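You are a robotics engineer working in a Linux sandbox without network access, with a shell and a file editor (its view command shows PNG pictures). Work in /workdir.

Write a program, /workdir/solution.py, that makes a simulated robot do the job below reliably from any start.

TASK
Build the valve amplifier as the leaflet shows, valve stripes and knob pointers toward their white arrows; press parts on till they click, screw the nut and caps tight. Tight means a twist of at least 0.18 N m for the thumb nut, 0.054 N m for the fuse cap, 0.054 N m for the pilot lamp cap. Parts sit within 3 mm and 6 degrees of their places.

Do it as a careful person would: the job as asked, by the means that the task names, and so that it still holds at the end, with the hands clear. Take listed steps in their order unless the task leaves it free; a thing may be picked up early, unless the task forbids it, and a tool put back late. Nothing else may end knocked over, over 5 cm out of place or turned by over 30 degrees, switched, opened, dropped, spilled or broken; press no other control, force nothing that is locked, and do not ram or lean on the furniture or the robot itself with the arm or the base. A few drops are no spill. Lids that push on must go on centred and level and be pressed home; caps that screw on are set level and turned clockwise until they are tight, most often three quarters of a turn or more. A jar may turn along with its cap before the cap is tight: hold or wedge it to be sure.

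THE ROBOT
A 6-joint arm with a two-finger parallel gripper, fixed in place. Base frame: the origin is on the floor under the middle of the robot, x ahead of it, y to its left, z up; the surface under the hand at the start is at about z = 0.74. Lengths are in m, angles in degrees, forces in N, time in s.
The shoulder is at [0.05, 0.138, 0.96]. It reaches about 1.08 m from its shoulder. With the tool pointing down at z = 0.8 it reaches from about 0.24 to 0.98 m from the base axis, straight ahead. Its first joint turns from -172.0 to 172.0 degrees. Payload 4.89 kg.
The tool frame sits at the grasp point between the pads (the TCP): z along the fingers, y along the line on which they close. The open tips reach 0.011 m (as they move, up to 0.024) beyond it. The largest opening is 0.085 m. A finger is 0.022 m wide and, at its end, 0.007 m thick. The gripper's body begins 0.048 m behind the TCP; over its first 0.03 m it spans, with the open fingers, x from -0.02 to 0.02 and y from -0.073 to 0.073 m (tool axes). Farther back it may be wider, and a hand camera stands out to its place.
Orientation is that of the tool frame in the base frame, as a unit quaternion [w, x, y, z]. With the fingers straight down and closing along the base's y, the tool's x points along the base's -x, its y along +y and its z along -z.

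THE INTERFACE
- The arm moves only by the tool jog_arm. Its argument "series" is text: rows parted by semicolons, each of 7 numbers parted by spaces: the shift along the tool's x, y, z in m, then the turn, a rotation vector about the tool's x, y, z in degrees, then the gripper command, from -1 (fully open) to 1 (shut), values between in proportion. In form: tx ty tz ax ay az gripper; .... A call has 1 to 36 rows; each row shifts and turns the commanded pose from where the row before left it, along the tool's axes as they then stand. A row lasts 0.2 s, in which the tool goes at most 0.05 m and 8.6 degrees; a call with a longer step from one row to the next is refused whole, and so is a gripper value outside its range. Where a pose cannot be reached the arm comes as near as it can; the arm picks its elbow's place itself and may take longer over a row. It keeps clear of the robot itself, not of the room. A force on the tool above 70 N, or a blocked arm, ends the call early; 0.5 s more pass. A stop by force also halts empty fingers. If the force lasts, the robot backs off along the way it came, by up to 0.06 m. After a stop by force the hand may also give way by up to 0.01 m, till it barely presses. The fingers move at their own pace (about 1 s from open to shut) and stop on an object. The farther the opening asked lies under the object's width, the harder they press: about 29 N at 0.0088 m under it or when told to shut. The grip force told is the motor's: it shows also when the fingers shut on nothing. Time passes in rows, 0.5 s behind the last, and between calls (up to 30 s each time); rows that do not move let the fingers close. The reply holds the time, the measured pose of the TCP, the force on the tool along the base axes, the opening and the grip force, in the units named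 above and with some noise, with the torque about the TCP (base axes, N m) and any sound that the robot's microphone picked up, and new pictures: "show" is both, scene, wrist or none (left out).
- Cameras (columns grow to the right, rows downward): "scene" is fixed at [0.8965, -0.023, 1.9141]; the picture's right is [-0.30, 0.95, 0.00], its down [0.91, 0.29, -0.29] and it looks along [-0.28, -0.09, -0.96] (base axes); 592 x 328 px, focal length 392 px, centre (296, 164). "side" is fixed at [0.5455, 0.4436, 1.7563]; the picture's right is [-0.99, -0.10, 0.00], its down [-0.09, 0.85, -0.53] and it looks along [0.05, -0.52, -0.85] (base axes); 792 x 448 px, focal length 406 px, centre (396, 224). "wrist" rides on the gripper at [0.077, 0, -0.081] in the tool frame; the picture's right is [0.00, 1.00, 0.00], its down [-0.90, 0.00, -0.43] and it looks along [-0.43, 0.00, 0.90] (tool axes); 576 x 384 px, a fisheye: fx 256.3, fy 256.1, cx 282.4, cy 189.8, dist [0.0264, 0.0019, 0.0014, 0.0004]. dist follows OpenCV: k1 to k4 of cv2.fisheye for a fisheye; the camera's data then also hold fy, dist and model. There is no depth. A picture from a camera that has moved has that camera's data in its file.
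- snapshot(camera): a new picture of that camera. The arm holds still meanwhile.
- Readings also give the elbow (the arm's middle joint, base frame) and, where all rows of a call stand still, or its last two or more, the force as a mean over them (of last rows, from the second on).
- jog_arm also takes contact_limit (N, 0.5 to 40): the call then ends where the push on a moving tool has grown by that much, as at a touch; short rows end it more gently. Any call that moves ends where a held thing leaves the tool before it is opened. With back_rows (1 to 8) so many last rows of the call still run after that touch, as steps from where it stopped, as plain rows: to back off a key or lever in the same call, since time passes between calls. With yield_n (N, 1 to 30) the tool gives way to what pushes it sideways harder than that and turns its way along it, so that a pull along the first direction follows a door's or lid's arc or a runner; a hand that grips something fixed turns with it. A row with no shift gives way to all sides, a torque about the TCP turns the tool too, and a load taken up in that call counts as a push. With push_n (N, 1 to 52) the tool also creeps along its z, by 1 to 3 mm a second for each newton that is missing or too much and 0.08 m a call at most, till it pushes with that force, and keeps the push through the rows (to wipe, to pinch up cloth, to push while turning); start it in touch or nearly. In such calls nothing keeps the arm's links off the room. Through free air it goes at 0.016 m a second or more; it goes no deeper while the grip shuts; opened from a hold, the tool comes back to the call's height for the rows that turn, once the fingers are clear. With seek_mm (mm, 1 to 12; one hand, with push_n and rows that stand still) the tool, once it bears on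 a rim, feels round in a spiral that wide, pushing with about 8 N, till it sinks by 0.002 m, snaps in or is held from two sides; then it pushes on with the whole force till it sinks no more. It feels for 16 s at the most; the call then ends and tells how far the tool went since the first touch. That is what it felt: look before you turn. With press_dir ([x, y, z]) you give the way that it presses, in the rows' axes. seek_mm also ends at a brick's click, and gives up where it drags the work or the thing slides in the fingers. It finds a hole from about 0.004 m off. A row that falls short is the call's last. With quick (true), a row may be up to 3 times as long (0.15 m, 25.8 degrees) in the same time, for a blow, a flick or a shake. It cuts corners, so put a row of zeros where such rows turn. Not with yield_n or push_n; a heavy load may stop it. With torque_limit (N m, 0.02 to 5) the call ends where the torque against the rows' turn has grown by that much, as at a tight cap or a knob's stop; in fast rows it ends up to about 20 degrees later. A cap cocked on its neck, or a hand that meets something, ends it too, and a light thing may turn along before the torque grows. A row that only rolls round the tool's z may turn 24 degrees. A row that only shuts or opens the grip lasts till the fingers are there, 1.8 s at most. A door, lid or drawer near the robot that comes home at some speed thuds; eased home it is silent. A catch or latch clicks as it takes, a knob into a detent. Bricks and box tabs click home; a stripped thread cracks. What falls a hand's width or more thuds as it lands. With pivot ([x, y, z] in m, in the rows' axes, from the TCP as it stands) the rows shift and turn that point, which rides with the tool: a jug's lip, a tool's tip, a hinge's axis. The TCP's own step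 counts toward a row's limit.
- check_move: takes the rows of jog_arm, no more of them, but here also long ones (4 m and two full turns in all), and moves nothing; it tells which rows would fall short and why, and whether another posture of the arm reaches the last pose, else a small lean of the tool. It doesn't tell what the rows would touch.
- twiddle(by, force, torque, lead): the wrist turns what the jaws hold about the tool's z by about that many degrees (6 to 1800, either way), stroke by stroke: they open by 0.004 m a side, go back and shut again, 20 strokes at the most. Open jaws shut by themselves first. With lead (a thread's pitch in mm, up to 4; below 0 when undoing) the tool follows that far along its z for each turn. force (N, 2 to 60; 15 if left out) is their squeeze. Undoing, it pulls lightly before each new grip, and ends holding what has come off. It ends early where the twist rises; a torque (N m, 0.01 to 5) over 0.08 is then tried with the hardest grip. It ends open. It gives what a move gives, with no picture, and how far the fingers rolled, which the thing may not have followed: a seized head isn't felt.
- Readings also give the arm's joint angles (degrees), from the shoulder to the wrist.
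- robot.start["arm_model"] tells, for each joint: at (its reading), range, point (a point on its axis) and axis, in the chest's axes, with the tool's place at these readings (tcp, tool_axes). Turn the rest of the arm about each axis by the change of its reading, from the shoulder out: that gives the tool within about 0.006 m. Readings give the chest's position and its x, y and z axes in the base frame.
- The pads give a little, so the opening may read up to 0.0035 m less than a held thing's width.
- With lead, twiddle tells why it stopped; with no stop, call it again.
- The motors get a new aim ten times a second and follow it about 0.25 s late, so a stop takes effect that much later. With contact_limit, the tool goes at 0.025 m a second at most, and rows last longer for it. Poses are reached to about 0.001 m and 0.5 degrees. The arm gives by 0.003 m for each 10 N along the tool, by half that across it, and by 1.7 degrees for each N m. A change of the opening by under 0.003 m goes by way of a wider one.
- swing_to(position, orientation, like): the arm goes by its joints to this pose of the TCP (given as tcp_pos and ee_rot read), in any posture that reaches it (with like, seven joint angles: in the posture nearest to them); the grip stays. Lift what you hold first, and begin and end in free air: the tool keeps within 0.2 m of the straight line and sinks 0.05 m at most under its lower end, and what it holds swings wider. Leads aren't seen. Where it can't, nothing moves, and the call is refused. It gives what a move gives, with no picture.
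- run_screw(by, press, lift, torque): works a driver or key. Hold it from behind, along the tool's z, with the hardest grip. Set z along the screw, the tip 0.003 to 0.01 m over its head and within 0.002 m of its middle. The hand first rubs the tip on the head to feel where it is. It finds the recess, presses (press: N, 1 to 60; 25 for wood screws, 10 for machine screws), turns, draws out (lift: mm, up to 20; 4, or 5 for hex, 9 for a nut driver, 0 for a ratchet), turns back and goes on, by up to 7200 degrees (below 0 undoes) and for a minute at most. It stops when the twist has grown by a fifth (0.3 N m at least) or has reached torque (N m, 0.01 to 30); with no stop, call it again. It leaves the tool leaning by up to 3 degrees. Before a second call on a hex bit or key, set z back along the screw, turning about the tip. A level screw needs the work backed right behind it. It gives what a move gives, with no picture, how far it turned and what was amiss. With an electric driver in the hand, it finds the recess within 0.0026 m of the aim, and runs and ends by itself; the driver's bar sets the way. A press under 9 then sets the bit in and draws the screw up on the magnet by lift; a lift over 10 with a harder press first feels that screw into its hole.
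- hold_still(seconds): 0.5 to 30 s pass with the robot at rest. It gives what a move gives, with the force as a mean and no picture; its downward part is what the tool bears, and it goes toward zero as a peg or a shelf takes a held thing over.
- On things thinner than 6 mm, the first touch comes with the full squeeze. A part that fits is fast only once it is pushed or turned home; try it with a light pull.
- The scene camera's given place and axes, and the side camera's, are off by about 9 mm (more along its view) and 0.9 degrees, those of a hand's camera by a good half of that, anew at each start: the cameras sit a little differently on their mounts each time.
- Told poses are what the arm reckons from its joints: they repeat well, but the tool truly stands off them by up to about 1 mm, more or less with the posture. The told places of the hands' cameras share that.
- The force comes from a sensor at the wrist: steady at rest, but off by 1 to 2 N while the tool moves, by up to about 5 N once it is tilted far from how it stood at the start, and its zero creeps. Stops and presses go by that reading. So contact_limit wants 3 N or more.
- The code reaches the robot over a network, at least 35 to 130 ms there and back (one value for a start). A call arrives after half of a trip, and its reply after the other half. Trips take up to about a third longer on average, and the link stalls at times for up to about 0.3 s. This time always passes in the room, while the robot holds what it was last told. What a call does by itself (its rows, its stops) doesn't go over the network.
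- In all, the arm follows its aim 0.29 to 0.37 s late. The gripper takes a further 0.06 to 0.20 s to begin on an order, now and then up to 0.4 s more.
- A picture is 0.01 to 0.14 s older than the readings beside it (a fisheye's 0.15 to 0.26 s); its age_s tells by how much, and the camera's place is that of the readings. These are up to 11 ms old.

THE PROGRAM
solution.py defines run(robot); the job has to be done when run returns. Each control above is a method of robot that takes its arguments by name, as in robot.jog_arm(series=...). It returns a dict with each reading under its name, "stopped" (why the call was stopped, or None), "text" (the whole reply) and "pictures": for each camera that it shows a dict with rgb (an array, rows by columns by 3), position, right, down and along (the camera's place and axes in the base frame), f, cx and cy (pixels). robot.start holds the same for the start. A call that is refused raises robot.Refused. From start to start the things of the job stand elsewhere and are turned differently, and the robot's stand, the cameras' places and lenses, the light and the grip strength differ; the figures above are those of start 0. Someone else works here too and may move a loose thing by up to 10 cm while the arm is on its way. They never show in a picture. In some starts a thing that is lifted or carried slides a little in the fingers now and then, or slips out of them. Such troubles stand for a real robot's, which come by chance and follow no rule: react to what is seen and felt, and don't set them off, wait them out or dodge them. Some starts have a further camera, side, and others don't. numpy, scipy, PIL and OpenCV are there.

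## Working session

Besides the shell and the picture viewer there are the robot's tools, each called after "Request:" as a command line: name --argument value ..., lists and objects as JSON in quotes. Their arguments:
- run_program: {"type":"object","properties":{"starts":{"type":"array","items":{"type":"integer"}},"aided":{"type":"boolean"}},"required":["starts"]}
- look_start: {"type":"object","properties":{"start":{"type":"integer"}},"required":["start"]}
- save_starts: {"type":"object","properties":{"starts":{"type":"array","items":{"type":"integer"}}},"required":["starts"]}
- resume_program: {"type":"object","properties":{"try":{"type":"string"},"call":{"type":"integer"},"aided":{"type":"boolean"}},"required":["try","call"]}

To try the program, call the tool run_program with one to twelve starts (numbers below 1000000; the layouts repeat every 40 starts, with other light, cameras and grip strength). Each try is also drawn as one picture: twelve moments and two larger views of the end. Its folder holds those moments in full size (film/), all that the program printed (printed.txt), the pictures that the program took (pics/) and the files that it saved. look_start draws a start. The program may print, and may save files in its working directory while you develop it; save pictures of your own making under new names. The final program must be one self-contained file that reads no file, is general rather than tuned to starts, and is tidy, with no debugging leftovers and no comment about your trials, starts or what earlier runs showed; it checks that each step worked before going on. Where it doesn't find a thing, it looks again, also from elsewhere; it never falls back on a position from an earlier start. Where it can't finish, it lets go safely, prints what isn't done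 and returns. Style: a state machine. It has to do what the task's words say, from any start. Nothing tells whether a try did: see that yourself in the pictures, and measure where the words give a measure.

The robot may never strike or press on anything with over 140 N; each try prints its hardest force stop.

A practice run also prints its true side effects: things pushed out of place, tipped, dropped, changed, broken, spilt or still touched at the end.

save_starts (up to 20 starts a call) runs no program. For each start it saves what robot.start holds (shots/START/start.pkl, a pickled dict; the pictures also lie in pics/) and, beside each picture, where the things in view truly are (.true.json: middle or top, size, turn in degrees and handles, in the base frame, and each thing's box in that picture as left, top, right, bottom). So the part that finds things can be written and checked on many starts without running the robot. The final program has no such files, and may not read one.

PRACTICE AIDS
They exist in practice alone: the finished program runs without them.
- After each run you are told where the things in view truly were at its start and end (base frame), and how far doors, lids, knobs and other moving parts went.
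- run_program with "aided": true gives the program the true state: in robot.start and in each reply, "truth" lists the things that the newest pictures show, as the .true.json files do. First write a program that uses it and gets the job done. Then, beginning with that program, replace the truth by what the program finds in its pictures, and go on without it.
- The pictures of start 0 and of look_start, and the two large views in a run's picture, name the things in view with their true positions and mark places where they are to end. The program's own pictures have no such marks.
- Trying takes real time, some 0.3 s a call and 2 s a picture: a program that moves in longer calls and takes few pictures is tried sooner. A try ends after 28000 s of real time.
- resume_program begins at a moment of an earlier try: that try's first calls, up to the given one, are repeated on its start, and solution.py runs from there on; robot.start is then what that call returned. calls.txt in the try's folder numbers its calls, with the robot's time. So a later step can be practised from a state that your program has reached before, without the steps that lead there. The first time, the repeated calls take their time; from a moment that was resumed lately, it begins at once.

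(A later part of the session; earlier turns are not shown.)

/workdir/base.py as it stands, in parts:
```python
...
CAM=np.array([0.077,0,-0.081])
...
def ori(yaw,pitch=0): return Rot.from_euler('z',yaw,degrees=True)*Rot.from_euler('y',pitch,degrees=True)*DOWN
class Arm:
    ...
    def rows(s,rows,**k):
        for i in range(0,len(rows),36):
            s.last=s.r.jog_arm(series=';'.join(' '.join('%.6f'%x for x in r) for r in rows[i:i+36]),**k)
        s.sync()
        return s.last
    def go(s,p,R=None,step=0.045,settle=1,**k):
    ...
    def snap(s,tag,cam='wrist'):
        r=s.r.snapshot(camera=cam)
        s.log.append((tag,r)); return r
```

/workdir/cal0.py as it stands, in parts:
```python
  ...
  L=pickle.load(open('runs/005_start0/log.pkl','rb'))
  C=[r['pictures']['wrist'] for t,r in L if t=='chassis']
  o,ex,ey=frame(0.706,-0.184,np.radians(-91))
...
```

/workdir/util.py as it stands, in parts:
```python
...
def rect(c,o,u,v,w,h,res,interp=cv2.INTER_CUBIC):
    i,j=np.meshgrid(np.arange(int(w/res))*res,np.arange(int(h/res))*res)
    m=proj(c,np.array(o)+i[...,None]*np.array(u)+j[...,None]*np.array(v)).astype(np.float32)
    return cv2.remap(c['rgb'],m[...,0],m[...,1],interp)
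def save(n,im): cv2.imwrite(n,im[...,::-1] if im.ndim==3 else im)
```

```bash
cd /workdir; cat > t1.py <<'E'
from util import *
T=[]
res=0.005
for i in range(40):
    s=pickle.load(open(f'shots/{i}/start.pkl','rb'))
    im=rect(s['pictures']['scene'],[1.4,0.7,0.74],[0,-1,0],[-1,0,0],1.8,1.3,res,cv2.INTER_LINEAR).copy()
    px=lambda x,y:(int((0.7-y)/res),int((1.4-x)/res))
    cv2.circle(im,px(0,0),int(0.98/res),(255,255,0),1)
    cv2.drawMarker(im,px(0.55,-0.15),(255,0,255),0,8)
    cv2.putText(im,str(i),(5,25),0,0.8,(0,255,255),2);T.append(im)
for g in range(2): save(f'v/m{g}.png',np.vstack([np.hstack(T[g*20+k*5:g*20+k*5+5]) for k in range(4)]))
E
python3 t1.py
```

```text
(no output)
```

View /workdir/v/m0.png

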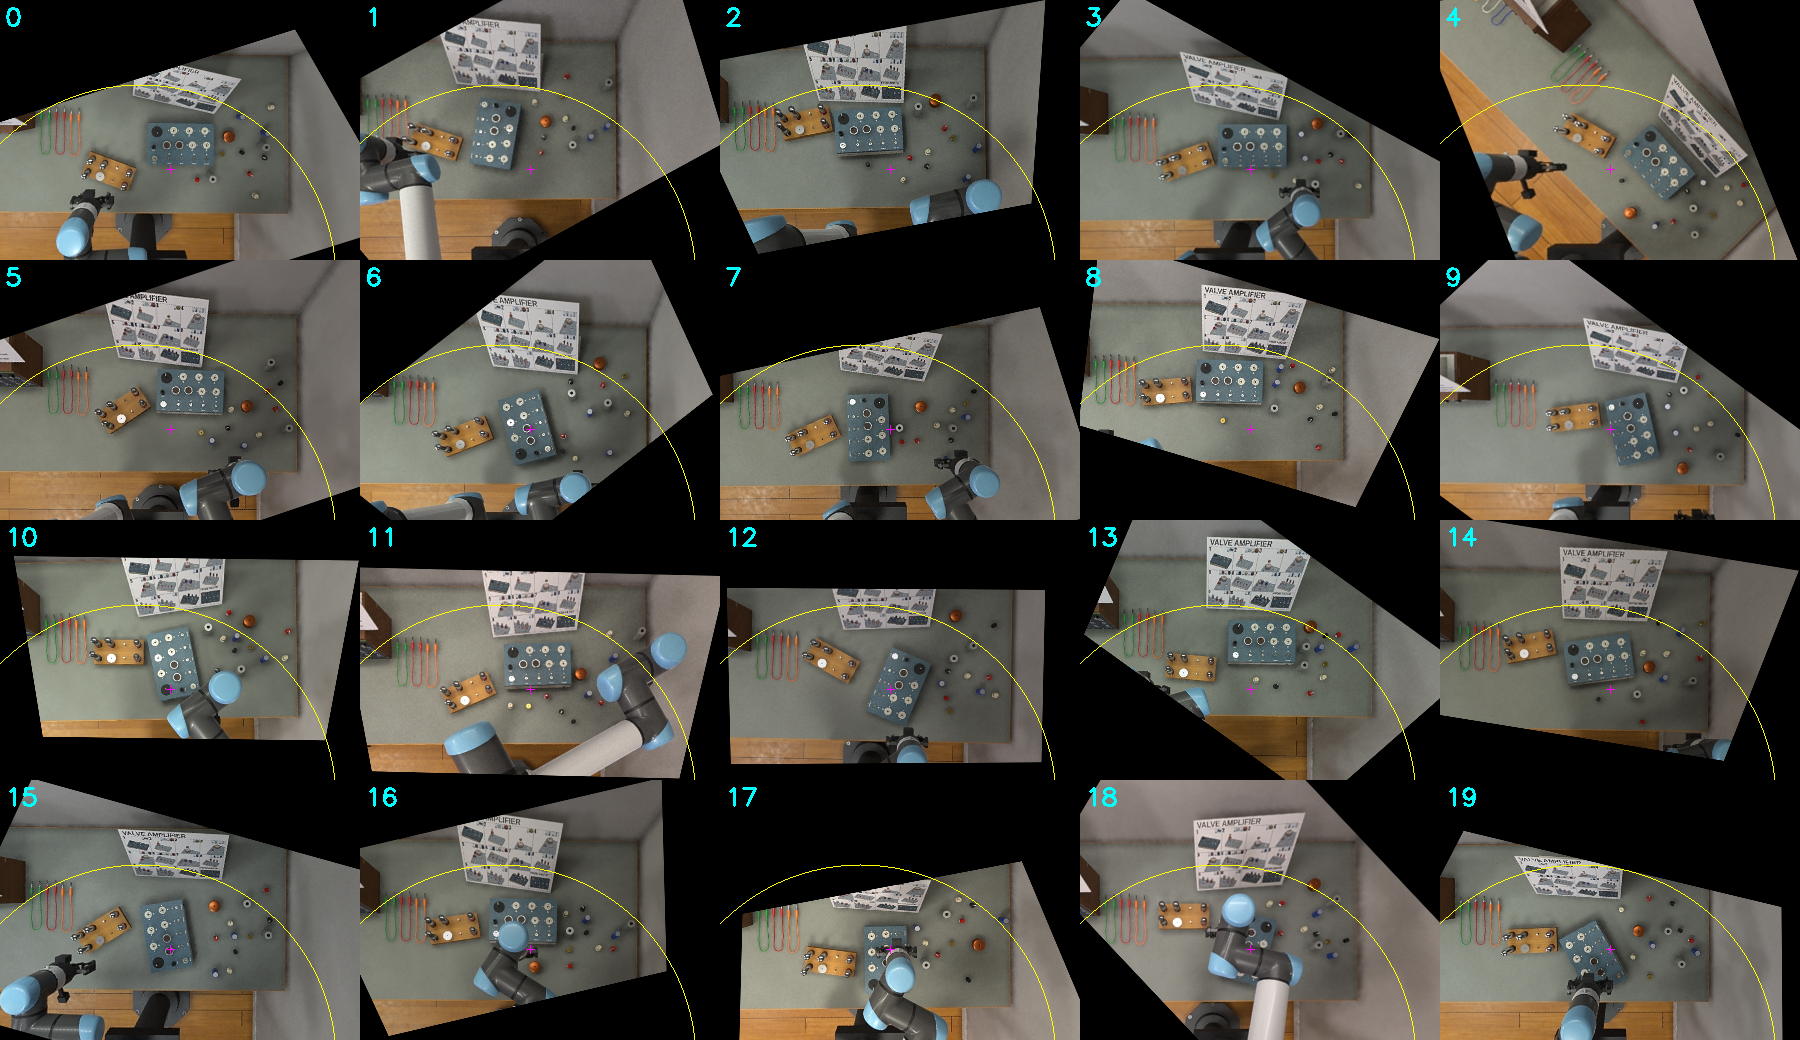

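View /workdir/v/m1.png

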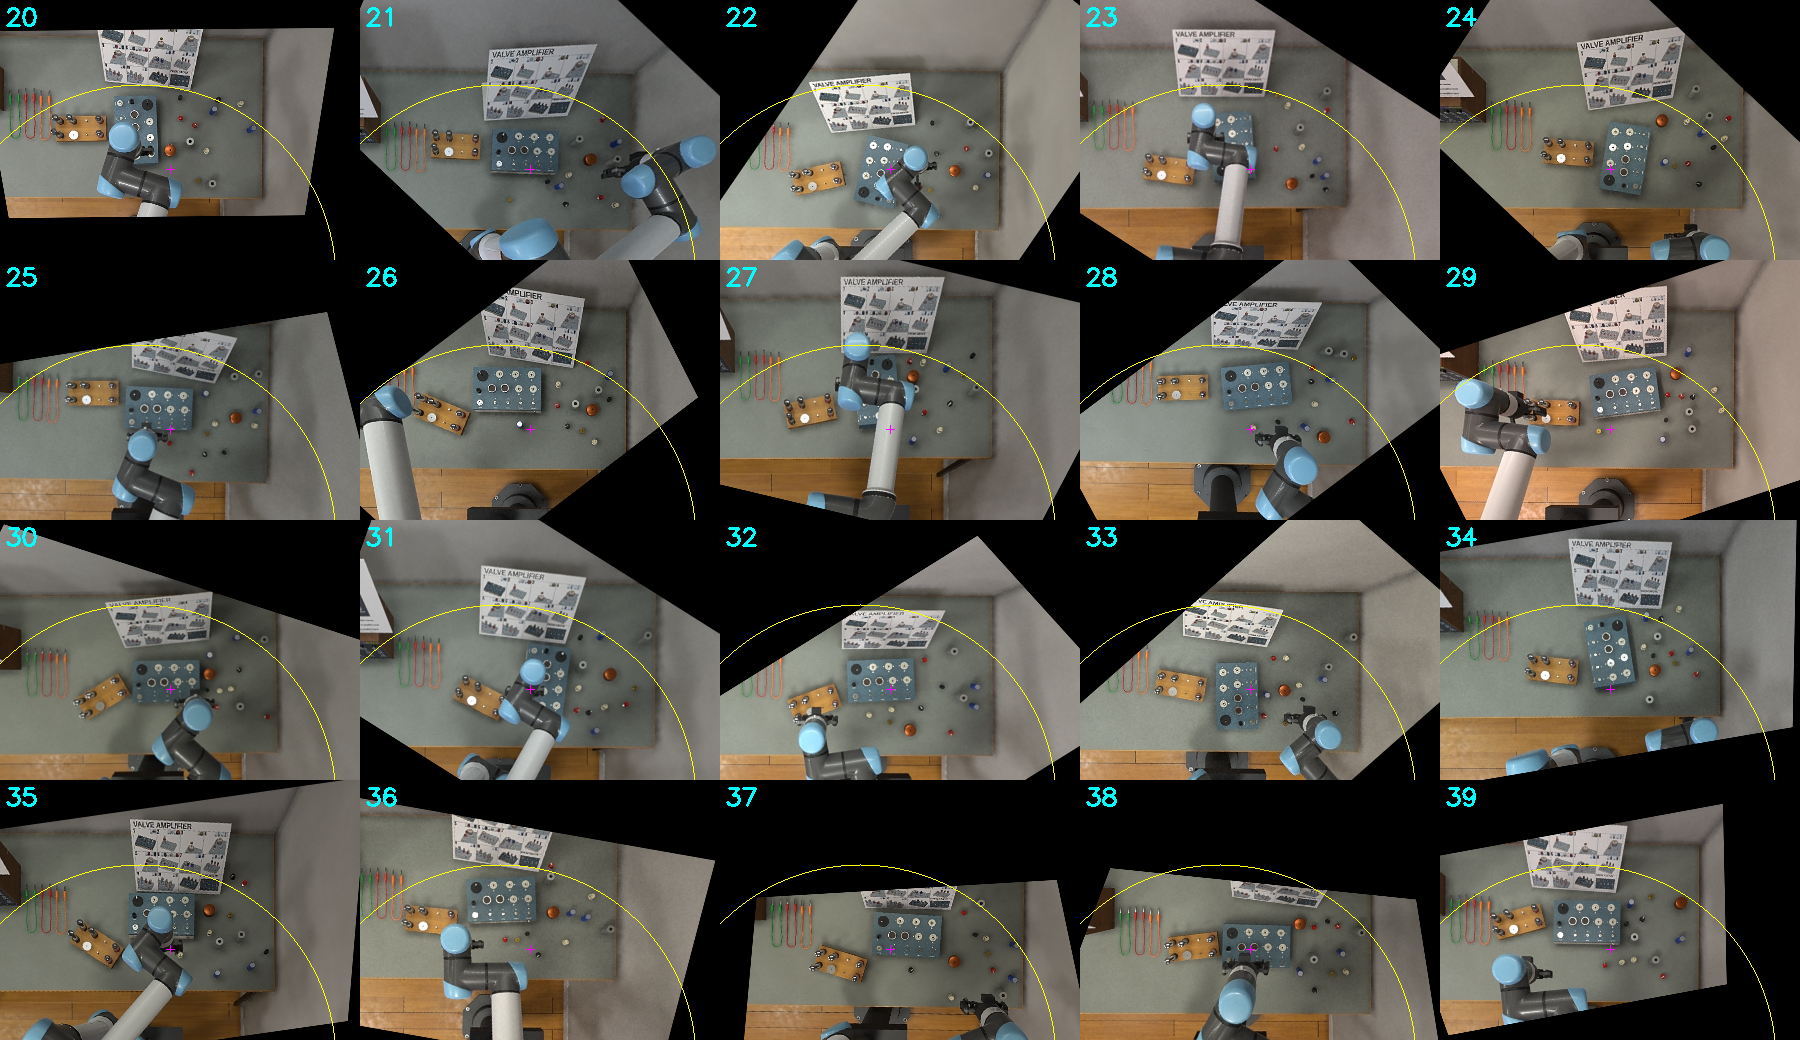

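```bash
cd /workdir; cat base.py > solution.py; cat >> solution.py <<'E'
def run(robot):
    a=Arm(robot); t0=time.time()
    Z=[[0]*6+[-1]]
    def show(t): print(t,a.last['clock'],a.last['tcp_pos'],a.last['ee_rot'],a.last['force'],a.last['torque'],a.last['gripper_width'],a.last['grasp_force'],a.last['stopped'])
    a.go([0.66,-0.184,0.95],ori(0),settle=0)
    for i in range(3): a.rows(Z); show('s')
    a.go([0.66,-0.184,0.95],ori(0),settle=0)
    for d in (0.0003,0.0003,-0.0003,-0.0003,0.001,-0.001):
        a.rows([[d,0,0,0,0,0,-1]]); show(d)
    an=np.radians(-91);ex=np.array([np.cos(an),np.sin(an),0]);ey=np.array([-np.sin(an),np.cos(an),0])
    o=np.array([0.706,-0.184,0.796])
    def view(tag,c,yaw,pitch,d):
        R=ori(yaw,pitch); al=R.apply([-0.43,0,0.9])
        a.go(c-al*d-R.apply(CAM),R,settle=3); a.snap(tag); a.log[-1][1].update({k:a.last[k] for k in ('tcp_pos','ee_rot','joint angles')})
    R=ori(0)
    for yaw in (-180,-135,-90,-45,0,45,90,135):
        a.go([0.706,-0.184,0.92],ori(0)) if yaw==-180 else None
        if yaw==-180: a.go([0.706,-0.184,0.92],ori(-90))
        a.go([0.706,-0.184,0.92],ori(yaw),settle=3); a.snap('spin'); a.log[-1][1].update({k:a.last[k] for k in ('tcp_pos','ee_rot','joint angles')})
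    for n,(x,y,z) in [('pilot',(-.125,-.072,.01)),('fuse',(-.127,-.016,.02)),('bolt',(-.116,.057,.04)),('cup',(-.04,-.005,.01)),('shaft',(.005,-.069,.01)),('sock',(.056,-.002,.0))]:
        c=o+ex*x+ey*y+[0,0,z]
        for yaw,pitch,d in [(90,0,0.16),(0,25,0.16),(0,-25,0.18),(-70,-10,0.17)]:
            view(n,c,yaw,pitch,d)
    a.go([0.6,-0.05,0.95],ori(0))
    for g in (-1,-0.5,0,0.5,1):
        a.g=g; a.rows([[0]*6+[g]]); a.go([0.45,-0.12,0.775],ori(0)); show('over'); a.snap('finger%g'%g)
        a.go([0.45,-0.12,0.745],step=0.002,contact_limit=4); show('touch'); print(a.last['text'])
        r=robot.hold_still(seconds=0.5); print(r['tcp_pos'],r['force'])
        a.go([0.45,-0.12,0.775])
    a.go([0.45,-0.12,0.9])
    c=o+ex*0.02+ey*0.03
    a.go([c[0],c[1],0.9]); a.go([c[0],c[1],0.835]);a.go([c[0],c[1],0.80],step=0.002,contact_limit=4); show('chassis top')
    r=robot.hold_still(seconds=0.5); print(r['tcp_pos'],r['force'])
    a.go([c[0],c[1],0.92]); a.g=-1
    a.go([0.55,0.1,0.97])
    for n,c in [('fusepart',(0.522,0.146,0.775)),('bulb',(0.585,0.124,0.775)),('washer',(0.543,0.208,0.775)),('small',(0.499,0.087,0.78))]:
        for yaw,pitch,d in [(-20,0,0.21),(-20,25,0.21),(-20,-25,0.22),(-20,-45,0.24)]:
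            view(n,np.array(c),yaw,pitch,d)
    pickle.dump(a.log,open('log.pkl','wb')); print(time.time()-t0)
E
```

```text
(no output)
```

Request:
run_program --starts '[0]'

```text
start 0: the program ran to its end; ended at 211 s after 147 calls; force stops 0; side effects: none; picture: runs/006_start0/film.png
truly, at the start (base frame, m): amplifier chassis middle [0.706, -0.184, 0.793], turned -91.0 degrees; ring transformer middle [0.738, -0.429, 0.755], turned -68.0 degrees; clamping washer middle [0.543, 0.208, 0.773], turned -110.0 degrees; rectifier valve middle [0.565, 0.268, 0.802], turned -90.0 degrees; power valve middle [0.607, 0.184, 0.794], turned -125.0 degrees; power valve middle [0.629, 0.245, 0.794], turned -80.0 degrees; small valve middle [0.563, 0.064, 0.783], turned -135.0 degrees; small valve middle [0.499, 0.087, 0.783], turned -100.0 degrees; valve shield middle [0.541, -0.337, 0.772], turned 13.0 degrees; valve shield middle [0.694, -0.592, 0.772], turned -158.0 degrees; can capacitor middle [0.758, -0.608, 0.765], turned 66.0 degrees; can capacitor middle [0.837, -0.485, 0.765], turned -8.0 degrees; red knob middle [0.551, -0.537, 0.75], turned 139.0 degrees; cream knob middle [0.885, -0.644, 0.75], turned -81.0 degrees; cream knob middle [0.443, -0.564, 0.75], turned 98.0 degrees; black knob middle [0.631, -0.61, 0.75], turned -25.0 degrees
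truly, at the end (base frame, m): amplifier chassis middle [0.706, -0.184, 0.793], turned -91.0 degrees; ring transformer middle [0.738, -0.429, 0.755], turned -68.0 degrees; clamping washer middle [0.543, 0.208, 0.773], turned -110.0 degrees; fuse middle [0.521, 0.148, 0.768], turned -110.0 degrees; rectifier valve middle [0.565, 0.268, 0.802], turned -90.0 degrees; power valve middle [0.607, 0.184, 0.794], turned -125.0 degrees; power valve middle [0.629, 0.245, 0.794], turned -80.0 degrees; small valve middle [0.563, 0.064, 0.783], turned -135.0 degrees; small valve middle [0.499, 0.087, 0.783], turned -100.0 degrees; valve shield middle [0.541, -0.337, 0.772], turned 13.0 degrees; valve shield middle [0.694, -0.592, 0.772], turned -158.0 degrees; can capacitor middle [0.758, -0.608, 0.765], turned 66.0 degrees; can capacitor middle [0.837, -0.485, 0.765], turned -8.0 degrees; red knob middle [0.551, -0.537, 0.75], turned 139.0 degrees; cream knob middle [0.885, -0.644, 0.75], turned -81.0 degrees; cream knob middle [0.443, -0.564, 0.75], turned 98.0 degrees
nded pose now lies on the row's line, as far along as the tool got [-27.8, 39.9, 0.0, 84.9, 124.5, 89.9, -27.8]
chassis top 170.6 [0.7361, -0.2048, 0.8202] [-0.001, 0.0, 1.0, 0.002] [-0.3, -0.2, 0.0] [0.04, -0.01, -0.01] 0.0 21.3 stopped in row 10: the force on the tool changed by as much as was asked; the commanded pose now lies on the row's line, as far along as the tool got
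[0.7361, -0.2048, 0.8202] [0.0, 0.0, -0.3]
go [ 0.7356 -0.2045  0.92  ] err [-0.5 -0.2  0.2] [0. 0. 0.] None [-27.9, 33.2, 0.0, 79.9, 112.8, 89.9, -27.8]
go [0.55 0.1  0.97] err [-1.  -0.2 -1. ] [ 0.11 -0.46  0.11] None [-4.1, 3.7, 0.0, 112.6, 116.6, 89.9, -3.9]
go [0.5095 0.1505 0.883 ] err [-0.4 -0.2  1.1] [-0.21  0.15 -0.3 ] None [1.9, 7.7, 0.0, 123.0, 130.6, 89.8, 21.6]
go [0.5536 0.1345 0.8785] err [ 0.   0.3 -0.3] [-0.06  0.    0.05] None [-3.3, 22.6, 0.0, 100.5, 99.0, 83.1, 15.2]
go [0.4605 0.1684 0.8736] err [ 0.2  0.  -0.2] [0.28 0.34 0.21] None [12.3, 4.4, 0.0, 142.1, 167.6, 103.1, 30.1]
go [0.4149 0.185  0.8519] err [-0.1 -0.2 -0.5] [ 0.12 -0.14 -0.11] None [26.0, 21.7, 0.0, 152.2, 208.6, 120.7, 36.1]
go [0.5725 0.1285 0.883 ] err [-0.7  0.8  0.3] [-0.15 -0.21  0.04] None [-0.6, 14.3, 0.0, 114.7, 129.2, 89.9, 19.4]
go [0.6166 0.1125 0.8785] err [0.8 0.2 0.1] [ 0.01  0.1  -0.19] None [-5.0, 29.7, 0.0, 89.3, 94.6, 83.7, 13.5]
go [0.5235 0.1464 0.8736] err [-0.4 -0.4  0.4] [-0.03  0.15  0.05] None [7.2, 9.9, 0.0, 135.7, 168.0, 101.1, 25.0]
go [0.4779 0.163  0.8519] err [0.5 0.2 0.2] [-0.07 -0.   -0.03] None [17.5, 24.0, 0.0, 147.0, 209.4, 115.5, 28.5]
go [0.5305 0.2125 0.883 ] err [-0.1  0.3 -0.6] [ 0.43 -0.19  0.15] None [9.5, 13.2, 0.0, 116.3, 129.5, 90.4, 29.5]
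go [0.5746 0.1965 0.8785] err [-0.5 -0.   0.5] [-0.23  0.02 -0.24] None [2.5, 26.4, 0.0, 94.7, 97.9, 80.5, 20.4]
go [0.4815 0.2304 0.8736] err [ 1.  -0.4 -0.7] [-0.17  0.17 -0.04] None [20.4, 10.3, 0.0, 134.1, 163.9, 105.7, 37.6]
go [0.4359 0.247  0.8519] err [-0.4  0.  -0.3] [ 0.03 -0.02 -0.07] None [33.9, 22.9, 0.0, 142.7, 196.1, 124.9, 44.1]
go [0.4865 0.0915 0.888 ] err [-0.9  0.2  1.5] [ 0.11 -0.02  0.04] None [-5.7, 2.0, 0.0, 128.2, 130.3, 90.1, 14.2]
go [0.5306 0.0755 0.8835] err [-0.4 -0.5  0.1] [ 0.12 -0.28  0.07] None [-9.6, 18.4, 0.0, 105.4, 99.5, 85.7, 9.5]
go [0.4375 0.1094 0.8786] err [ 0.5  0.8 -0.4] [-0.14  0.17  0.07] None [2.1, -3.0, 0.0, 149.3, 169.5, 99.0, 20.3]
go [0.3919 0.126  0.8569] err [13.4 -4.8  6.6] [-0.    5.85  0.05] None [10.4, 10.0, 0.0, 159.1, 204.1, 108.6, 24.5]
118.89109683036804
```

```bash
cd /workdir; cut -c1-200 runs/006_start0/printed.txt | grep -v "^go .*None" | head -120;  grep "^go" runs/006_start0/printed.txt | head -30
```

```text
s 5.0 [0.6599, -0.184, 0.95] [0.0, 0.0, 1.0, 0.0] [-1.0, -0.3, 0.6] [0.05, -0.13, -0.01] 0.0853 0.2 None
s 5.8 [0.66, -0.184, 0.9502] [0.0, 0.0, 1.0, 0.0] [-1.1, -0.1, 0.4] [0.01, -0.15, -0.01] 0.0853 0.0 None
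s 6.7 [0.66, -0.184, 0.9502] [0.0, 0.0, 1.0, 0.0] [-0.9, 0.0, 0.4] [0.01, -0.13, -0.01] 0.0853 0.0 None
0.0003 8.4 [0.66, -0.184, 0.9502] [0.0, 0.0, 1.0, 0.0] [-0.7, 0.1, 0.6] [-0.01, -0.1, -0.01] 0.0853 0.0 None
0.0003 9.2 [0.66, -0.184, 0.9502] [0.0, 0.0, 1.0, 0.0] [-0.6, 0.0, 0.2] [0.0, -0.08, -0.01] 0.0853 0.0 None
-0.0003 10.0 [0.66, -0.184, 0.9502] [0.0, 0.0, 1.0, 0.0] [-0.6, 0.2, 0.2] [-0.04, -0.07, -0.02] 0.0853 0.1 None
-0.0003 10.9 [0.66, -0.184, 0.9502] [0.0, 0.0, 1.0, 0.0] [-0.5, 0.3, 0.1] [-0.04, -0.06, -0.02] 0.0853 0.0 None
0.001 11.7 [0.66, -0.184, 0.9502] [0.0, 0.0, 1.0, 0.0] [-0.6, 0.0, 0.4] [0.0, -0.08, -0.01] 0.0853 0.1 None
-0.001 12.6 [0.66, -0.184, 0.9502] [0.0, 0.0, 1.0, 0.0] [-0.4, 0.0, 0.5] [-0.01, -0.04, -0.01] 0.0853 0.0 None
over 130.4 [0.4495, -0.1194, 0.7758] [-0.001, 0.0, 1.0, 0.003] [-0.1, 0.2, -0.5] [-0.02, 0.0, -0.01] 0.0853 0.0 None
go [ 0.45  -0.12   0.745] err [0.  0.3 6.1] [0.23 0.   0.  ] stopped in row 16: the force on the tool changed by as much as was asked; the commanded pose now lies on the row's line, as far along as th
touch 134.1 [0.45, -0.1197, 0.7511] [-0.001, 0.0, 1.0, 0.001] [-0.6, 0.3, 2.0] [-0.02, -0.08, -0.01] 0.0853 0.3 stopped in row 16: the force on the tool changed by as much as was asked; the commanded 
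clock: 134.1
tcp_pos: [0.45, -0.1197, 0.7511]
ee_rot: [-0.001, 0.0, 1.0, 0.001]
force: [-0.6, 0.3, 2.0]
torque: [-0.02, -0.08, -0.01]
gripper_width: 0.0853
grasp_force: 0.3
joint angles: [-36.3, 20.0, 0.0, 139.0, 158.8, 90.0, -36.2]
elbow: [0.1811, -0.08, 1.3591]
joints allow a turn about the tool's z of: [210.0, -130.0]
chest position: [0.0, 0.0, 0.9599]
chest axes: [[1.0, 0.0, 0.0], [0.0, 1.0, 0.0], [0.0, 0.0, 1.0]]
stopped in row 16: the force on the tool changed by as much as was asked; the commanded pose now lies on the row's line, as far along as the tool got
[0.45, -0.1198, 0.7512] [-0.6, 0.6, 1.0]
over 138.4 [0.4499, -0.1205, 0.7741] [0.0, 0.0, 1.0, -0.002] [-0.6, 0.1, -0.2] [-0.02, -0.06, -0.02] 0.0643 0.0 None
go [ 0.45  -0.12   0.745] err [ 0.5 -1.2 13.2] [0. 0. 0.] stopped in row 11: the force on the tool changed by as much as was asked; the commanded pose now lies on the row's line, as far along as the t
touch 141.2 [0.4505, -0.1212, 0.7582] [0.0, 0.0, 1.0, -0.002] [-0.1, 0.2, 0.6] [-0.01, -0.02, -0.02] 0.0643 0.3 stopped in row 11: the force on the tool changed by as much as was asked; the commanded 
clock: 141.2
tcp_pos: [0.4505, -0.1212, 0.7582]
ee_rot: [0.0, 0.0, 1.0, -0.002]
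force: [-0.1, 0.2, 0.6]
torque: [-0.01, -0.02, -0.02]
gripper_width: 0.0643
grasp_force: 0.3
joint angles: [-36.3, 18.8, 0.0, 138.9, 157.8, 90.2, -36.2]
elbow: [0.174, -0.075, 1.362]
joints allow a turn about the tool's z of: [210.0, -130.0]
chest position: [0.0, 0.0, 0.9599]
chest axes: [[1.0, 0.0, 0.0], [0.0, 1.0, 0.0], [0.0, 0.0, 1.0]]
stopped in row 11: the force on the tool changed by as much as was asked; the commanded pose now lies on the row's line, as far along as the tool got
[0.4505, -0.1212, 0.7582] [-0.1, 0.2, 0.6]
over 145.6 [0.4503, -0.1208, 0.7751] [-0.001, 0.0, 1.0, 0.002] [-0.8, -0.6, -0.5] [0.08, -0.11, -0.02] 0.0425 0.1 None
go [ 0.45  -0.12   0.745] err [ 0.4 -1.  17.4] [0. 0. 0.] stopped in row 9: the force on the tool changed by as much as was asked; the commanded pose now lies on the row's line, as far along as the to
touch 148.0 [0.4504, -0.121, 0.7624] [-0.001, 0.0, 1.0, 0.002] [-0.7, 0.5, 1.4] [-0.04, -0.05, 0.0] 0.0425 0.1 stopped in row 9: the force on the tool changed by as much as was asked; the commanded po
clock: 148.0
tcp_pos: [0.4504, -0.121, 0.7624]
ee_rot: [-0.001, 0.0, 1.0, 0.002]
force: [-0.7, 0.5, 1.4]
torque: [-0.04, -0.05, 0.0]
gripper_width: 0.0425
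grasp_force: 0.1
joint angles: [-36.4, 17.9, 0.0, 138.6, 156.3, 89.9, -36.4]
elbow: [0.169, -0.0721, 1.3639]
joints allow a turn about the tool's z of: [210.0, -130.0]
chest position: [0.0, 0.0, 0.9599]
chest axes: [[1.0, 0.0, 0.0], [0.0, 1.0, 0.0], [0.0, 0.0, 1.0]]
stopped in row 9: the force on the tool changed by as much as was asked; the commanded pose now lies on the row's line, as far along as the tool got
[0.4504, -0.1211, 0.7624] [-0.6, 0.4, 0.9]
over 152.3 [0.4503, -0.12, 0.775] [0.0, 0.0, 1.0, -0.003] [-0.8, 0.4, 0.1] [-0.07, -0.09, -0.03] 0.0211 0.2 None
go [ 0.45  -0.12   0.745] err [ 0.1  0.  19.2] [-0.11  0.    0.  ] stopped in row 8: the force on the tool changed by as much as was asked; the commanded pose now lies on the row's line, as far along 
touch 154.5 [0.4501, -0.12, 0.7642] [0.0, 0.0, 1.0, -0.002] [-0.4, -0.2, 1.0] [0.04, -0.03, 0.0] 0.0211 0.1 stopped in row 8: the force on the tool changed by as much as was asked; the commanded pose 
clock: 154.5
tcp_pos: [0.4501, -0.12, 0.7642]
ee_rot: [0.0, 0.0, 1.0, -0.002]
force: [-0.4, -0.2, 1.0]
torque: [0.04, -0.03, 0.0]
gripper_width: 0.0211
grasp_force: 0.1
joint angles: [-36.2, 17.6, 0.0, 138.8, 156.5, 90.2, -36.1]
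elbow: [0.1681, -0.0702, 1.3651]
joints allow a turn about the tool's z of: [210.0, -130.0]
chest position: [0.0, 0.0, 0.9599]
chest axes: [[1.0, 0.0, 0.0], [0.0, 1.0, 0.0], [0.0, 0.0, 1.0]]
stopped in row 8: the force on the tool changed by as much as was asked; the commanded pose now lies on the row's line, as far along as the tool got
[0.4501, -0.12, 0.7642] [-0.4, -0.1, 0.6]
over 158.9 [0.4501, -0.1203, 0.7751] [-0.001, 0.0, 1.0, 0.002] [-1.0, 0.2, -0.2] [-0.04, -0.13, -0.03] 0.0 21.4 None
go [ 0.45  -0.12   0.745] err [ 0.3 -0.2 19.2] [0. 0. 0.] stopped in row 8: the force on the tool changed by as much as was asked; the commanded pose now lies on the row's line, as far along as the to
touch 161.0 [0.4503, -0.1202, 0.7642] [-0.001, 0.0, 1.0, 0.002] [-0.5, 0.4, 0.0] [-0.04, -0.05, -0.02] 0.0 21.0 stopped in row 8: the force on the tool changed by as much as was asked; the commanded p
clock: 161.0
tcp_pos: [0.4503, -0.1202, 0.7642]
ee_rot: [-0.001, 0.0, 1.0, 0.002]
force: [-0.5, 0.4, 0.0]
torque: [-0.04, -0.05, -0.02]
gripper_width: 0.0
grasp_force: 21.0
joint angles: [-36.3, 17.6, 0.0, 138.6, 155.9, 89.9, -36.3]
elbow: [0.1671, -0.0702, 1.3651]
joints allow a turn about the tool's z of: [210.0, -130.0]
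chest position: [0.0, 0.0, 0.9599]
chest axes: [[1.0, 0.0, 0.0], [0.0, 1.0, 0.0], [0.0, 0.0, 1.0]]
stopped in row 8: the force on the tool changed by as much as was asked; the commanded pose now lies on the row's line, as far along as the tool got
[0.4504, -0.1203, 0.7643] [-0.3, -0.2, 0.0]
go [ 0.7356 -0.2045  0.8   ] err [ 0.5 -0.3 20.2] [0. 0. 0.] stopped in row 10: the force on the tool changed by as much as was asked; the commanded pose now lies on the row's line, as far along as th
chassis top 170.6 [0.7361, -0.2048, 0.8202] [-0.001, 0.0, 1.0, 0.002] [-0.3, -0.2, 0.0] [0.04, -0.01, -0.01] 0.0 21.3 stopped in row 10: the force on the tool changed by as much as was asked; the comm
[0.7361, -0.2048, 0.8202] [0.0, 0.0, -0.3]
118.89109683036804
go [ 0.66  -0.184  0.95 ] err [0.5 1.4 1.2] [0.11 0.   0.  ] None [-29.2, 21.6, 0.0, 92.9, 114.5, 90.0, -29.3]
go [ 0.66  -0.184  0.95 ] err [0.  0.  0.2] [0. 0. 0.] None [-29.4, 21.6, 0.0, 93.0, 114.6, 90.0, -29.4]
go [ 0.706 -0.184  0.92 ] err [0.6 0.2 0. ] [0. 0. 0.] None [-27.3, 28.9, 0.0, 86.8, 115.7, 90.0, -27.4]
go [ 0.706 -0.184  0.92 ] err [-0.3  0.2  0.2] [ 0.08 -0.08  0.08] None [-27.4, 28.8, 0.0, 86.9, 115.7, 90.1, 62.8]
go [ 0.706 -0.184  0.92 ] err [-0.3  0.1  0.2] [ 0.23 -0.11 -0.34] None [-27.5, 28.9, 0.0, 86.8, 115.5, 89.9, 152.2]
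go [ 0.706 -0.184  0.92 ] err [-0.4  0.5  0.2] [-0.21 -0.09  0.23] None [-27.3, 28.7, 0.0, 87.1, 116.0, 90.2, 107.9]
go [ 0.706 -0.184  0.92 ] err [-0.1 -0.6  0.2] [-0.24 -0.08  0.  ] None [-27.5, 28.8, 0.0, 87.1, 116.1, 90.0, 62.6]
go [ 0.706 -0.184  0.92 ] err [0.5 0.3 0.1] [-0.23  0.34  0.03] None [-27.5, 29.0, 0.0, 86.7, 115.4, 89.8, 17.6]
go [ 0.706 -0.184  0.92 ] err [-0.2  0.   0.1] [0.   0.   0.11] None [-27.4, 28.8, 0.0, 86.9, 115.7, 90.0, -27.3]
go [ 0.706 -0.184  0.92 ] err [-0.1  0.   0.2] [-0.11 -0.04 -0.03] None [-27.4, 28.9, 0.0, 86.8, 115.6, 90.0, -72.4]
go [ 0.706 -0.184  0.92 ] err [-0.1  0.   0. ] [ 0.16  0.16 -0.  ] None [-27.4, 28.7, 0.0, 87.1, 116.1, 90.1, -117.4]
go [ 0.706 -0.184  0.92 ] err [-0.1  0.1  0.1] [-0.17  0.19 -0.08] None [-27.3, 28.8, 0.0, 87.0, 115.9, 90.2, -162.4]
go [ 0.6362 -0.0496  0.869 ] err [-0.5 -0.1  1. ] [-0.32 -0.16 -0.08] None [-18.4, 21.5, 0.0, 106.8, 128.0, 89.9, -108.5]
go [ 0.6702 -0.0578  0.8596] err [ 0.3 -0.3 -0.5] [ 0.22 -0.29  0.05] None [-15.4, 37.7, 0.0, 79.1, 93.0, 96.6, -14.0]
go [ 0.6016 -0.0578  0.8792] err [-0.3 -0.4  0.8] [-0.05  0.18 -0.22] None [-25.2, 12.9, 0.0, 130.2, 165.9, 79.6, -23.3]
go [ 0.6332 -0.0496  0.8776] err [ 0.3 -0.2 -0.2] [0.11 0.13 0.21] None [-14.9, 20.0, 0.0, 110.3, 135.9, 98.2, 54.9]
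go [ 0.6922 -0.0485  0.879 ] err [ 0.6 -0.1 -0.6] [ 0.24 -0.08  0.16] None [-16.6, 27.1, 0.0, 96.8, 124.1, 89.8, -106.5]
go [ 0.7263 -0.0567  0.8696] err [-0.1 -0.4 -0.1] [-0.05  0.07  0.22] None [-14.2, 44.7, 0.0, 64.9, 85.2, 96.0, -12.8]
go [ 0.6576 -0.0567  0.8892] err [-0.3 -0.5  0.9] [-0.16  0.04 -0.2 ] None [-22.2, 17.8, 0.0, 120.9, 161.8, 80.6, -20.5]
go [ 0.6893 -0.0486  0.8876] err [ 0.3  0.3 -0.8] [ 0.13 -0.03  0.11] None [-13.4, 25.4, 0.0, 100.2, 131.1, 98.4, 56.3]
go [ 0.765  -0.0608  0.899 ] err [-0.3  0.2  0.5] [-0.24 -0.08 -0.  ] None [-15.8, 34.6, 0.0, 80.7, 115.1, 90.0, -105.9]
go [ 0.7991 -0.069   0.8896] err [ 0.2 -0.3 -0. ] [ 0.11 -0.29  0.02] None [-13.8, 55.9, 0.0, 41.0, 72.9, 95.8, -12.6]
go [ 0.7304 -0.069   0.9092] err [ 0.2 -0.3  0.6] [-0.36 -0.07 -0.04] None [-20.6, 23.8, 0.0, 107.7, 155.1, 81.2, -18.8]
go [ 0.7621 -0.0609  0.9076] err [ 0.1 -0.6 -0.2] [ 0.27 -0.42 -0.06] None [-12.9, 32.5, 0.0, 85.2, 123.3, 98.8, 56.7]
go [ 0.7017 -0.1357  0.869 ] err [ 0.2  0.5 -0.9] [ 0.24 -0.08 -0.  ] None [-23.7, 30.4, 0.0, 93.1, 123.6, 89.8, -113.8]
go [ 0.7358 -0.1439  0.8596] err [-0.5  0.5 -0.4] [ 0.02  0.18 -0.11] None [-20.2, 48.2, 0.0, 60.3, 84.7, 98.4, -18.6]
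go [ 0.6671 -0.1439  0.8792] err [-0.  -0.5  0.2] [ 0.11  0.04 -0.02] None [-30.7, 21.5, 0.0, 117.1, 160.5, 77.6, -28.3]
go [ 0.6987 -0.1358  0.8776] err [ 0.5 -0.   0.6] [-0.37  0.05  0.25] None [-21.1, 28.1, 0.0, 97.9, 132.8, 97.3, 48.6]
go [ 0.6369 -0.1796  0.869 ] err [-0.3  0.2  0.6] [-0.16  0.   -0.  ] None [-30.1, 24.4, 0.0, 102.5, 126.8, 90.1, -120.0]
go [ 0.671  -0.1878  0.8596] err [ 0.4  0.1 -0.6] [-0.36 -0.04  0.04] None [-25.3, 40.8, 0.0, 74.0, 91.9, 100.1, -23.2]
```

```bash
cd /workdir; cat base.py > solution.py; cat >> solution.py <<'E'
def run(robot):
    a=Arm(robot)
    a.go([0.66,-0.184,0.95],ori(0),settle=2)
    for ax,st in ((0,0.0004),(1,0.0004),(2,0.0004)):
        p0=np.array(a.last['tcp_pos']); c=0
        for d in [st]*7+[-st]*10+[st]*5:
            r=[0]*6+[-1]; r[ax]=d; c+=d
            a.rows([r]); print(ax,round(c*1e3,1),np.round((np.array(a.last['tcp_pos'])-p0)*1e3,1),a.last['ee_rot'],a.last['joint angles'])
    print('repeat')
    for k in range(6):
        s=[1,-1,1,1,-1,-1][k]
        a.rows([[0.01*s,0.01*s,0,0,0,0,-1],[-0.01*s,-0.01*s,0,0,0,0,-1],[0,0,0,0,0,0,-1]]); print(s,a.last['tcp_pos'],a.last['ee_rot'])
    for k in range(6):
        s=[1,-1,1,1,-1,-1][k]
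        a.rows([[0,0,0.01*s,0,0,0,-1],[0,0,-0.01*s,0,0,0,-1],[0,0,0,0,0,0,-1]]); print(s,a.last['tcp_pos'],a.last['ee_rot'])
    for k in range(6):
        a.rows([[0,0,0.003,0,0,0,-1]]*2); print(a.last['tcp_pos'],a.last['ee_rot'])
    print(robot.check_move(series='0 0 0.01 0 0 0 -1; -0.5 0 0 0 0 0 -1'))
E
```

```text
(no output)
```

Request:
run_program --starts '[0]'

```text
start 0: the program ran to its end; ended at 80 s after 86 calls; force stops 0; side effects: none; picture: runs/007_start0/film.png
truly, at the start (base frame, m): amplifier chassis middle [0.706, -0.184, 0.793], turned -91.0 degrees; ring transformer middle [0.738, -0.429, 0.755], turned -68.0 degrees; clamping washer middle [0.543, 0.208, 0.773], turned -110.0 degrees; rectifier valve middle [0.565, 0.268, 0.802], turned -90.0 degrees; power valve middle [0.607, 0.184, 0.794], turned -125.0 degrees; power valve middle [0.629, 0.245, 0.794], turned -80.0 degrees; small valve middle [0.563, 0.064, 0.783], turned -135.0 degrees; small valve middle [0.499, 0.087, 0.783], turned -100.0 degrees; valve shield middle [0.541, -0.337, 0.772], turned 13.0 degrees; valve shield middle [0.694, -0.592, 0.772], turned -158.0 degrees; can capacitor middle [0.758, -0.608, 0.765], turned 66.0 degrees; can capacitor middle [0.837, -0.485, 0.765], turned -8.0 degrees; red knob middle [0.551, -0.537, 0.75], turned 139.0 degrees; cream knob middle [0.885, -0.644, 0.75], turned -81.0 degrees; cream knob middle [0.443, -0.564, 0.75], turned 98.0 degrees; black knob middle [0.631, -0.61, 0.75], turned -25.0 degrees
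truly, at the end (base frame, m): amplifier chassis middle [0.706, -0.184, 0.793], turned -91.0 degrees; ring transformer middle [0.738, -0.429, 0.755], turned -68.0 degrees; clamping washer middle [0.543, 0.208, 0.773], turned -110.0 degrees; fuse middle [0.521, 0.148, 0.768], turned -110.0 degrees; rectifier valve middle [0.565, 0.268, 0.802], turned -90.0 degrees; power valve middle [0.607, 0.184, 0.794], turned -125.0 degrees; power valve middle [0.629, 0.245, 0.794], turned -80.0 degrees; small valve middle [0.563, 0.064, 0.783], turned -135.0 degrees; small valve middle [0.499, 0.087, 0.783], turned -100.0 degrees; valve shield middle [0.541, -0.337, 0.772], turned 13.0 degrees; valve shield middle [0.694, -0.592, 0.772], turned -158.0 degrees; can capacitor middle [0.758, -0.608, 0.765], turned 66.0 degrees; can capacitor middle [0.837, -0.485, 0.765], turned -8.0 degrees; red knob middle [0.551, -0.537, 0.75], turned 139.0 degrees; cream knob middle [0.885, -0.644, 0.75], turned -81.0 degrees; cream knob middle [0.443, -0.564, 0.75], turned 98.0 degrees
, 21.6, 0.0, 93.3, 114.9, 90.0, -29.3]
2 2.0 [ 0.2 -0.1 -1.9] [0.0, 0.0, 1.0, 0.0] [-29.3, 21.6, 0.0, 93.3, 114.9, 90.0, -29.3]
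2 1.6 [ 0.1 -0.1 -0.9] [0.0, 0.0, 1.0, 0.0] [-29.3, 21.6, 0.0, 93.2, 114.8, 90.0, -29.3]
2 1.2 [ 0.1 -0.1 -0.9] [0.0, 0.0, 1.0, 0.0] [-29.3, 21.6, 0.0, 93.2, 114.8, 90.0, -29.3]
2 0.8 [0. 0. 0.] [0.0, 0.0, 1.0, 0.0] [-29.3, 21.5, 0.0, 93.1, 114.7, 90.0, -29.3]
2 0.4 [0. 0. 0.] [0.0, 0.0, 1.0, 0.0] [-29.3, 21.5, 0.0, 93.1, 114.6, 90.0, -29.3]
2 0.0 [0. 0. 0.] [0.0, 0.0, 1.0, 0.0] [-29.3, 21.5, 0.0, 93.1, 114.6, 90.0, -29.3]
2 -0.4 [0.2 0.  1.1] [0.0, 0.0, 1.0, 0.0] [-29.3, 21.5, 0.0, 93.0, 114.5, 90.0, -29.3]
2 -0.8 [0.2 0.  1. ] [0.0, 0.0, 1.0, 0.0] [-29.3, 21.5, 0.0, 93.0, 114.5, 90.0, -29.3]
2 -1.2 [0.1 0.  2.1] [0.0, 0.0, 1.0, 0.0] [-29.3, 21.4, 0.0, 93.0, 114.4, 90.0, -29.3]
2 -0.8 [0.3 0.1 1.1] [0.0, 0.0, 1.0, 0.0] [-29.3, 21.5, 0.0, 93.0, 114.5, 90.0, -29.3]
2 -0.4 [0.3 0.1 1.2] [0.0, 0.0, 1.0, 0.0] [-29.3, 21.5, 0.0, 93.0, 114.5, 90.0, -29.3]
2 0.0 [0.3 0.1 1.2] [0.0, 0.0, 1.0, 0.0] [-29.3, 21.5, 0.0, 93.0, 114.5, 90.0, -29.3]
2 0.4 [0.2 0.2 0. ] [0.0, 0.0, 1.0, 0.0] [-29.3, 21.5, 0.0, 93.1, 114.6, 90.0, -29.3]
2 0.8 [0.2 0.2 0.1] [0.0, 0.0, 1.0, 0.0] [-29.3, 21.5, 0.0, 93.1, 114.6, 90.0, -29.3]
repeat
1 [0.6596, -0.183, 0.9493] [0.0, -0.001, 1.0, 0.0]
-1 [0.6592, -0.183, 0.9498] [0.0, 0.0, 1.0, 0.0]
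1 [0.6593, -0.1828, 0.9499] [0.0, 0.0, 1.0, 0.0]
1 [0.6593, -0.1828, 0.9494] [0.0, 0.0, 1.0, 0.0]
-1 [0.6599, -0.1829, 0.9495] [0.0, 0.0, 1.0, 0.0]
-1 [0.6594, -0.1828, 0.9496] [0.0, 0.0, 1.0, 0.0]
1 [0.6594, -0.1828, 0.9495] [0.0, 0.0, 1.0, 0.0]
-1 [0.6594, -0.1828, 0.9495] [0.0, 0.0, 1.0, 0.0]
1 [0.6594, -0.1828, 0.9495] [0.0, 0.0, 1.0, 0.0]
1 [0.6593, -0.1827, 0.9497] [0.0, 0.0, 1.0, 0.0]
-1 [0.6593, -0.1828, 0.9497] [0.0, 0.0, 1.0, 0.0]
-1 [0.6593, -0.1828, 0.9496] [0.0, 0.0, 1.0, 0.0]
[0.6594, -0.1829, 0.9438] [0.0, 0.0, 1.0, 0.0]
[0.6593, -0.1829, 0.9377] [0.0, 0.0, 1.0, 0.0]
[0.6591, -0.1826, 0.9315] [0.0, 0.0, 1.0, 0.0]
[0.6594, -0.1829, 0.9258] [0.0, 0.0, 1.0, 0.0]
[0.6592, -0.1829, 0.9194] [0.0, 0.0, 1.0, 0.0]
[0.6596, -0.1833, 0.9138] [0.0, 0.0, 1.0, 0.0]
{'stopped': None, 'text': 'would fall short: row 2 (row 2: joint 3 at its end (1 is at the shoulder); short by 0.211 m and 0.0 degrees; no clear posture reaches the last pose from here)', 'would fall short': 'row 2 (row 2: joint 3 at its end (1 is at the shoulder); short by 0.211 m and 0.0 degrees; no clear posture reaches the last pose from here)', 'pictures': {}}
```

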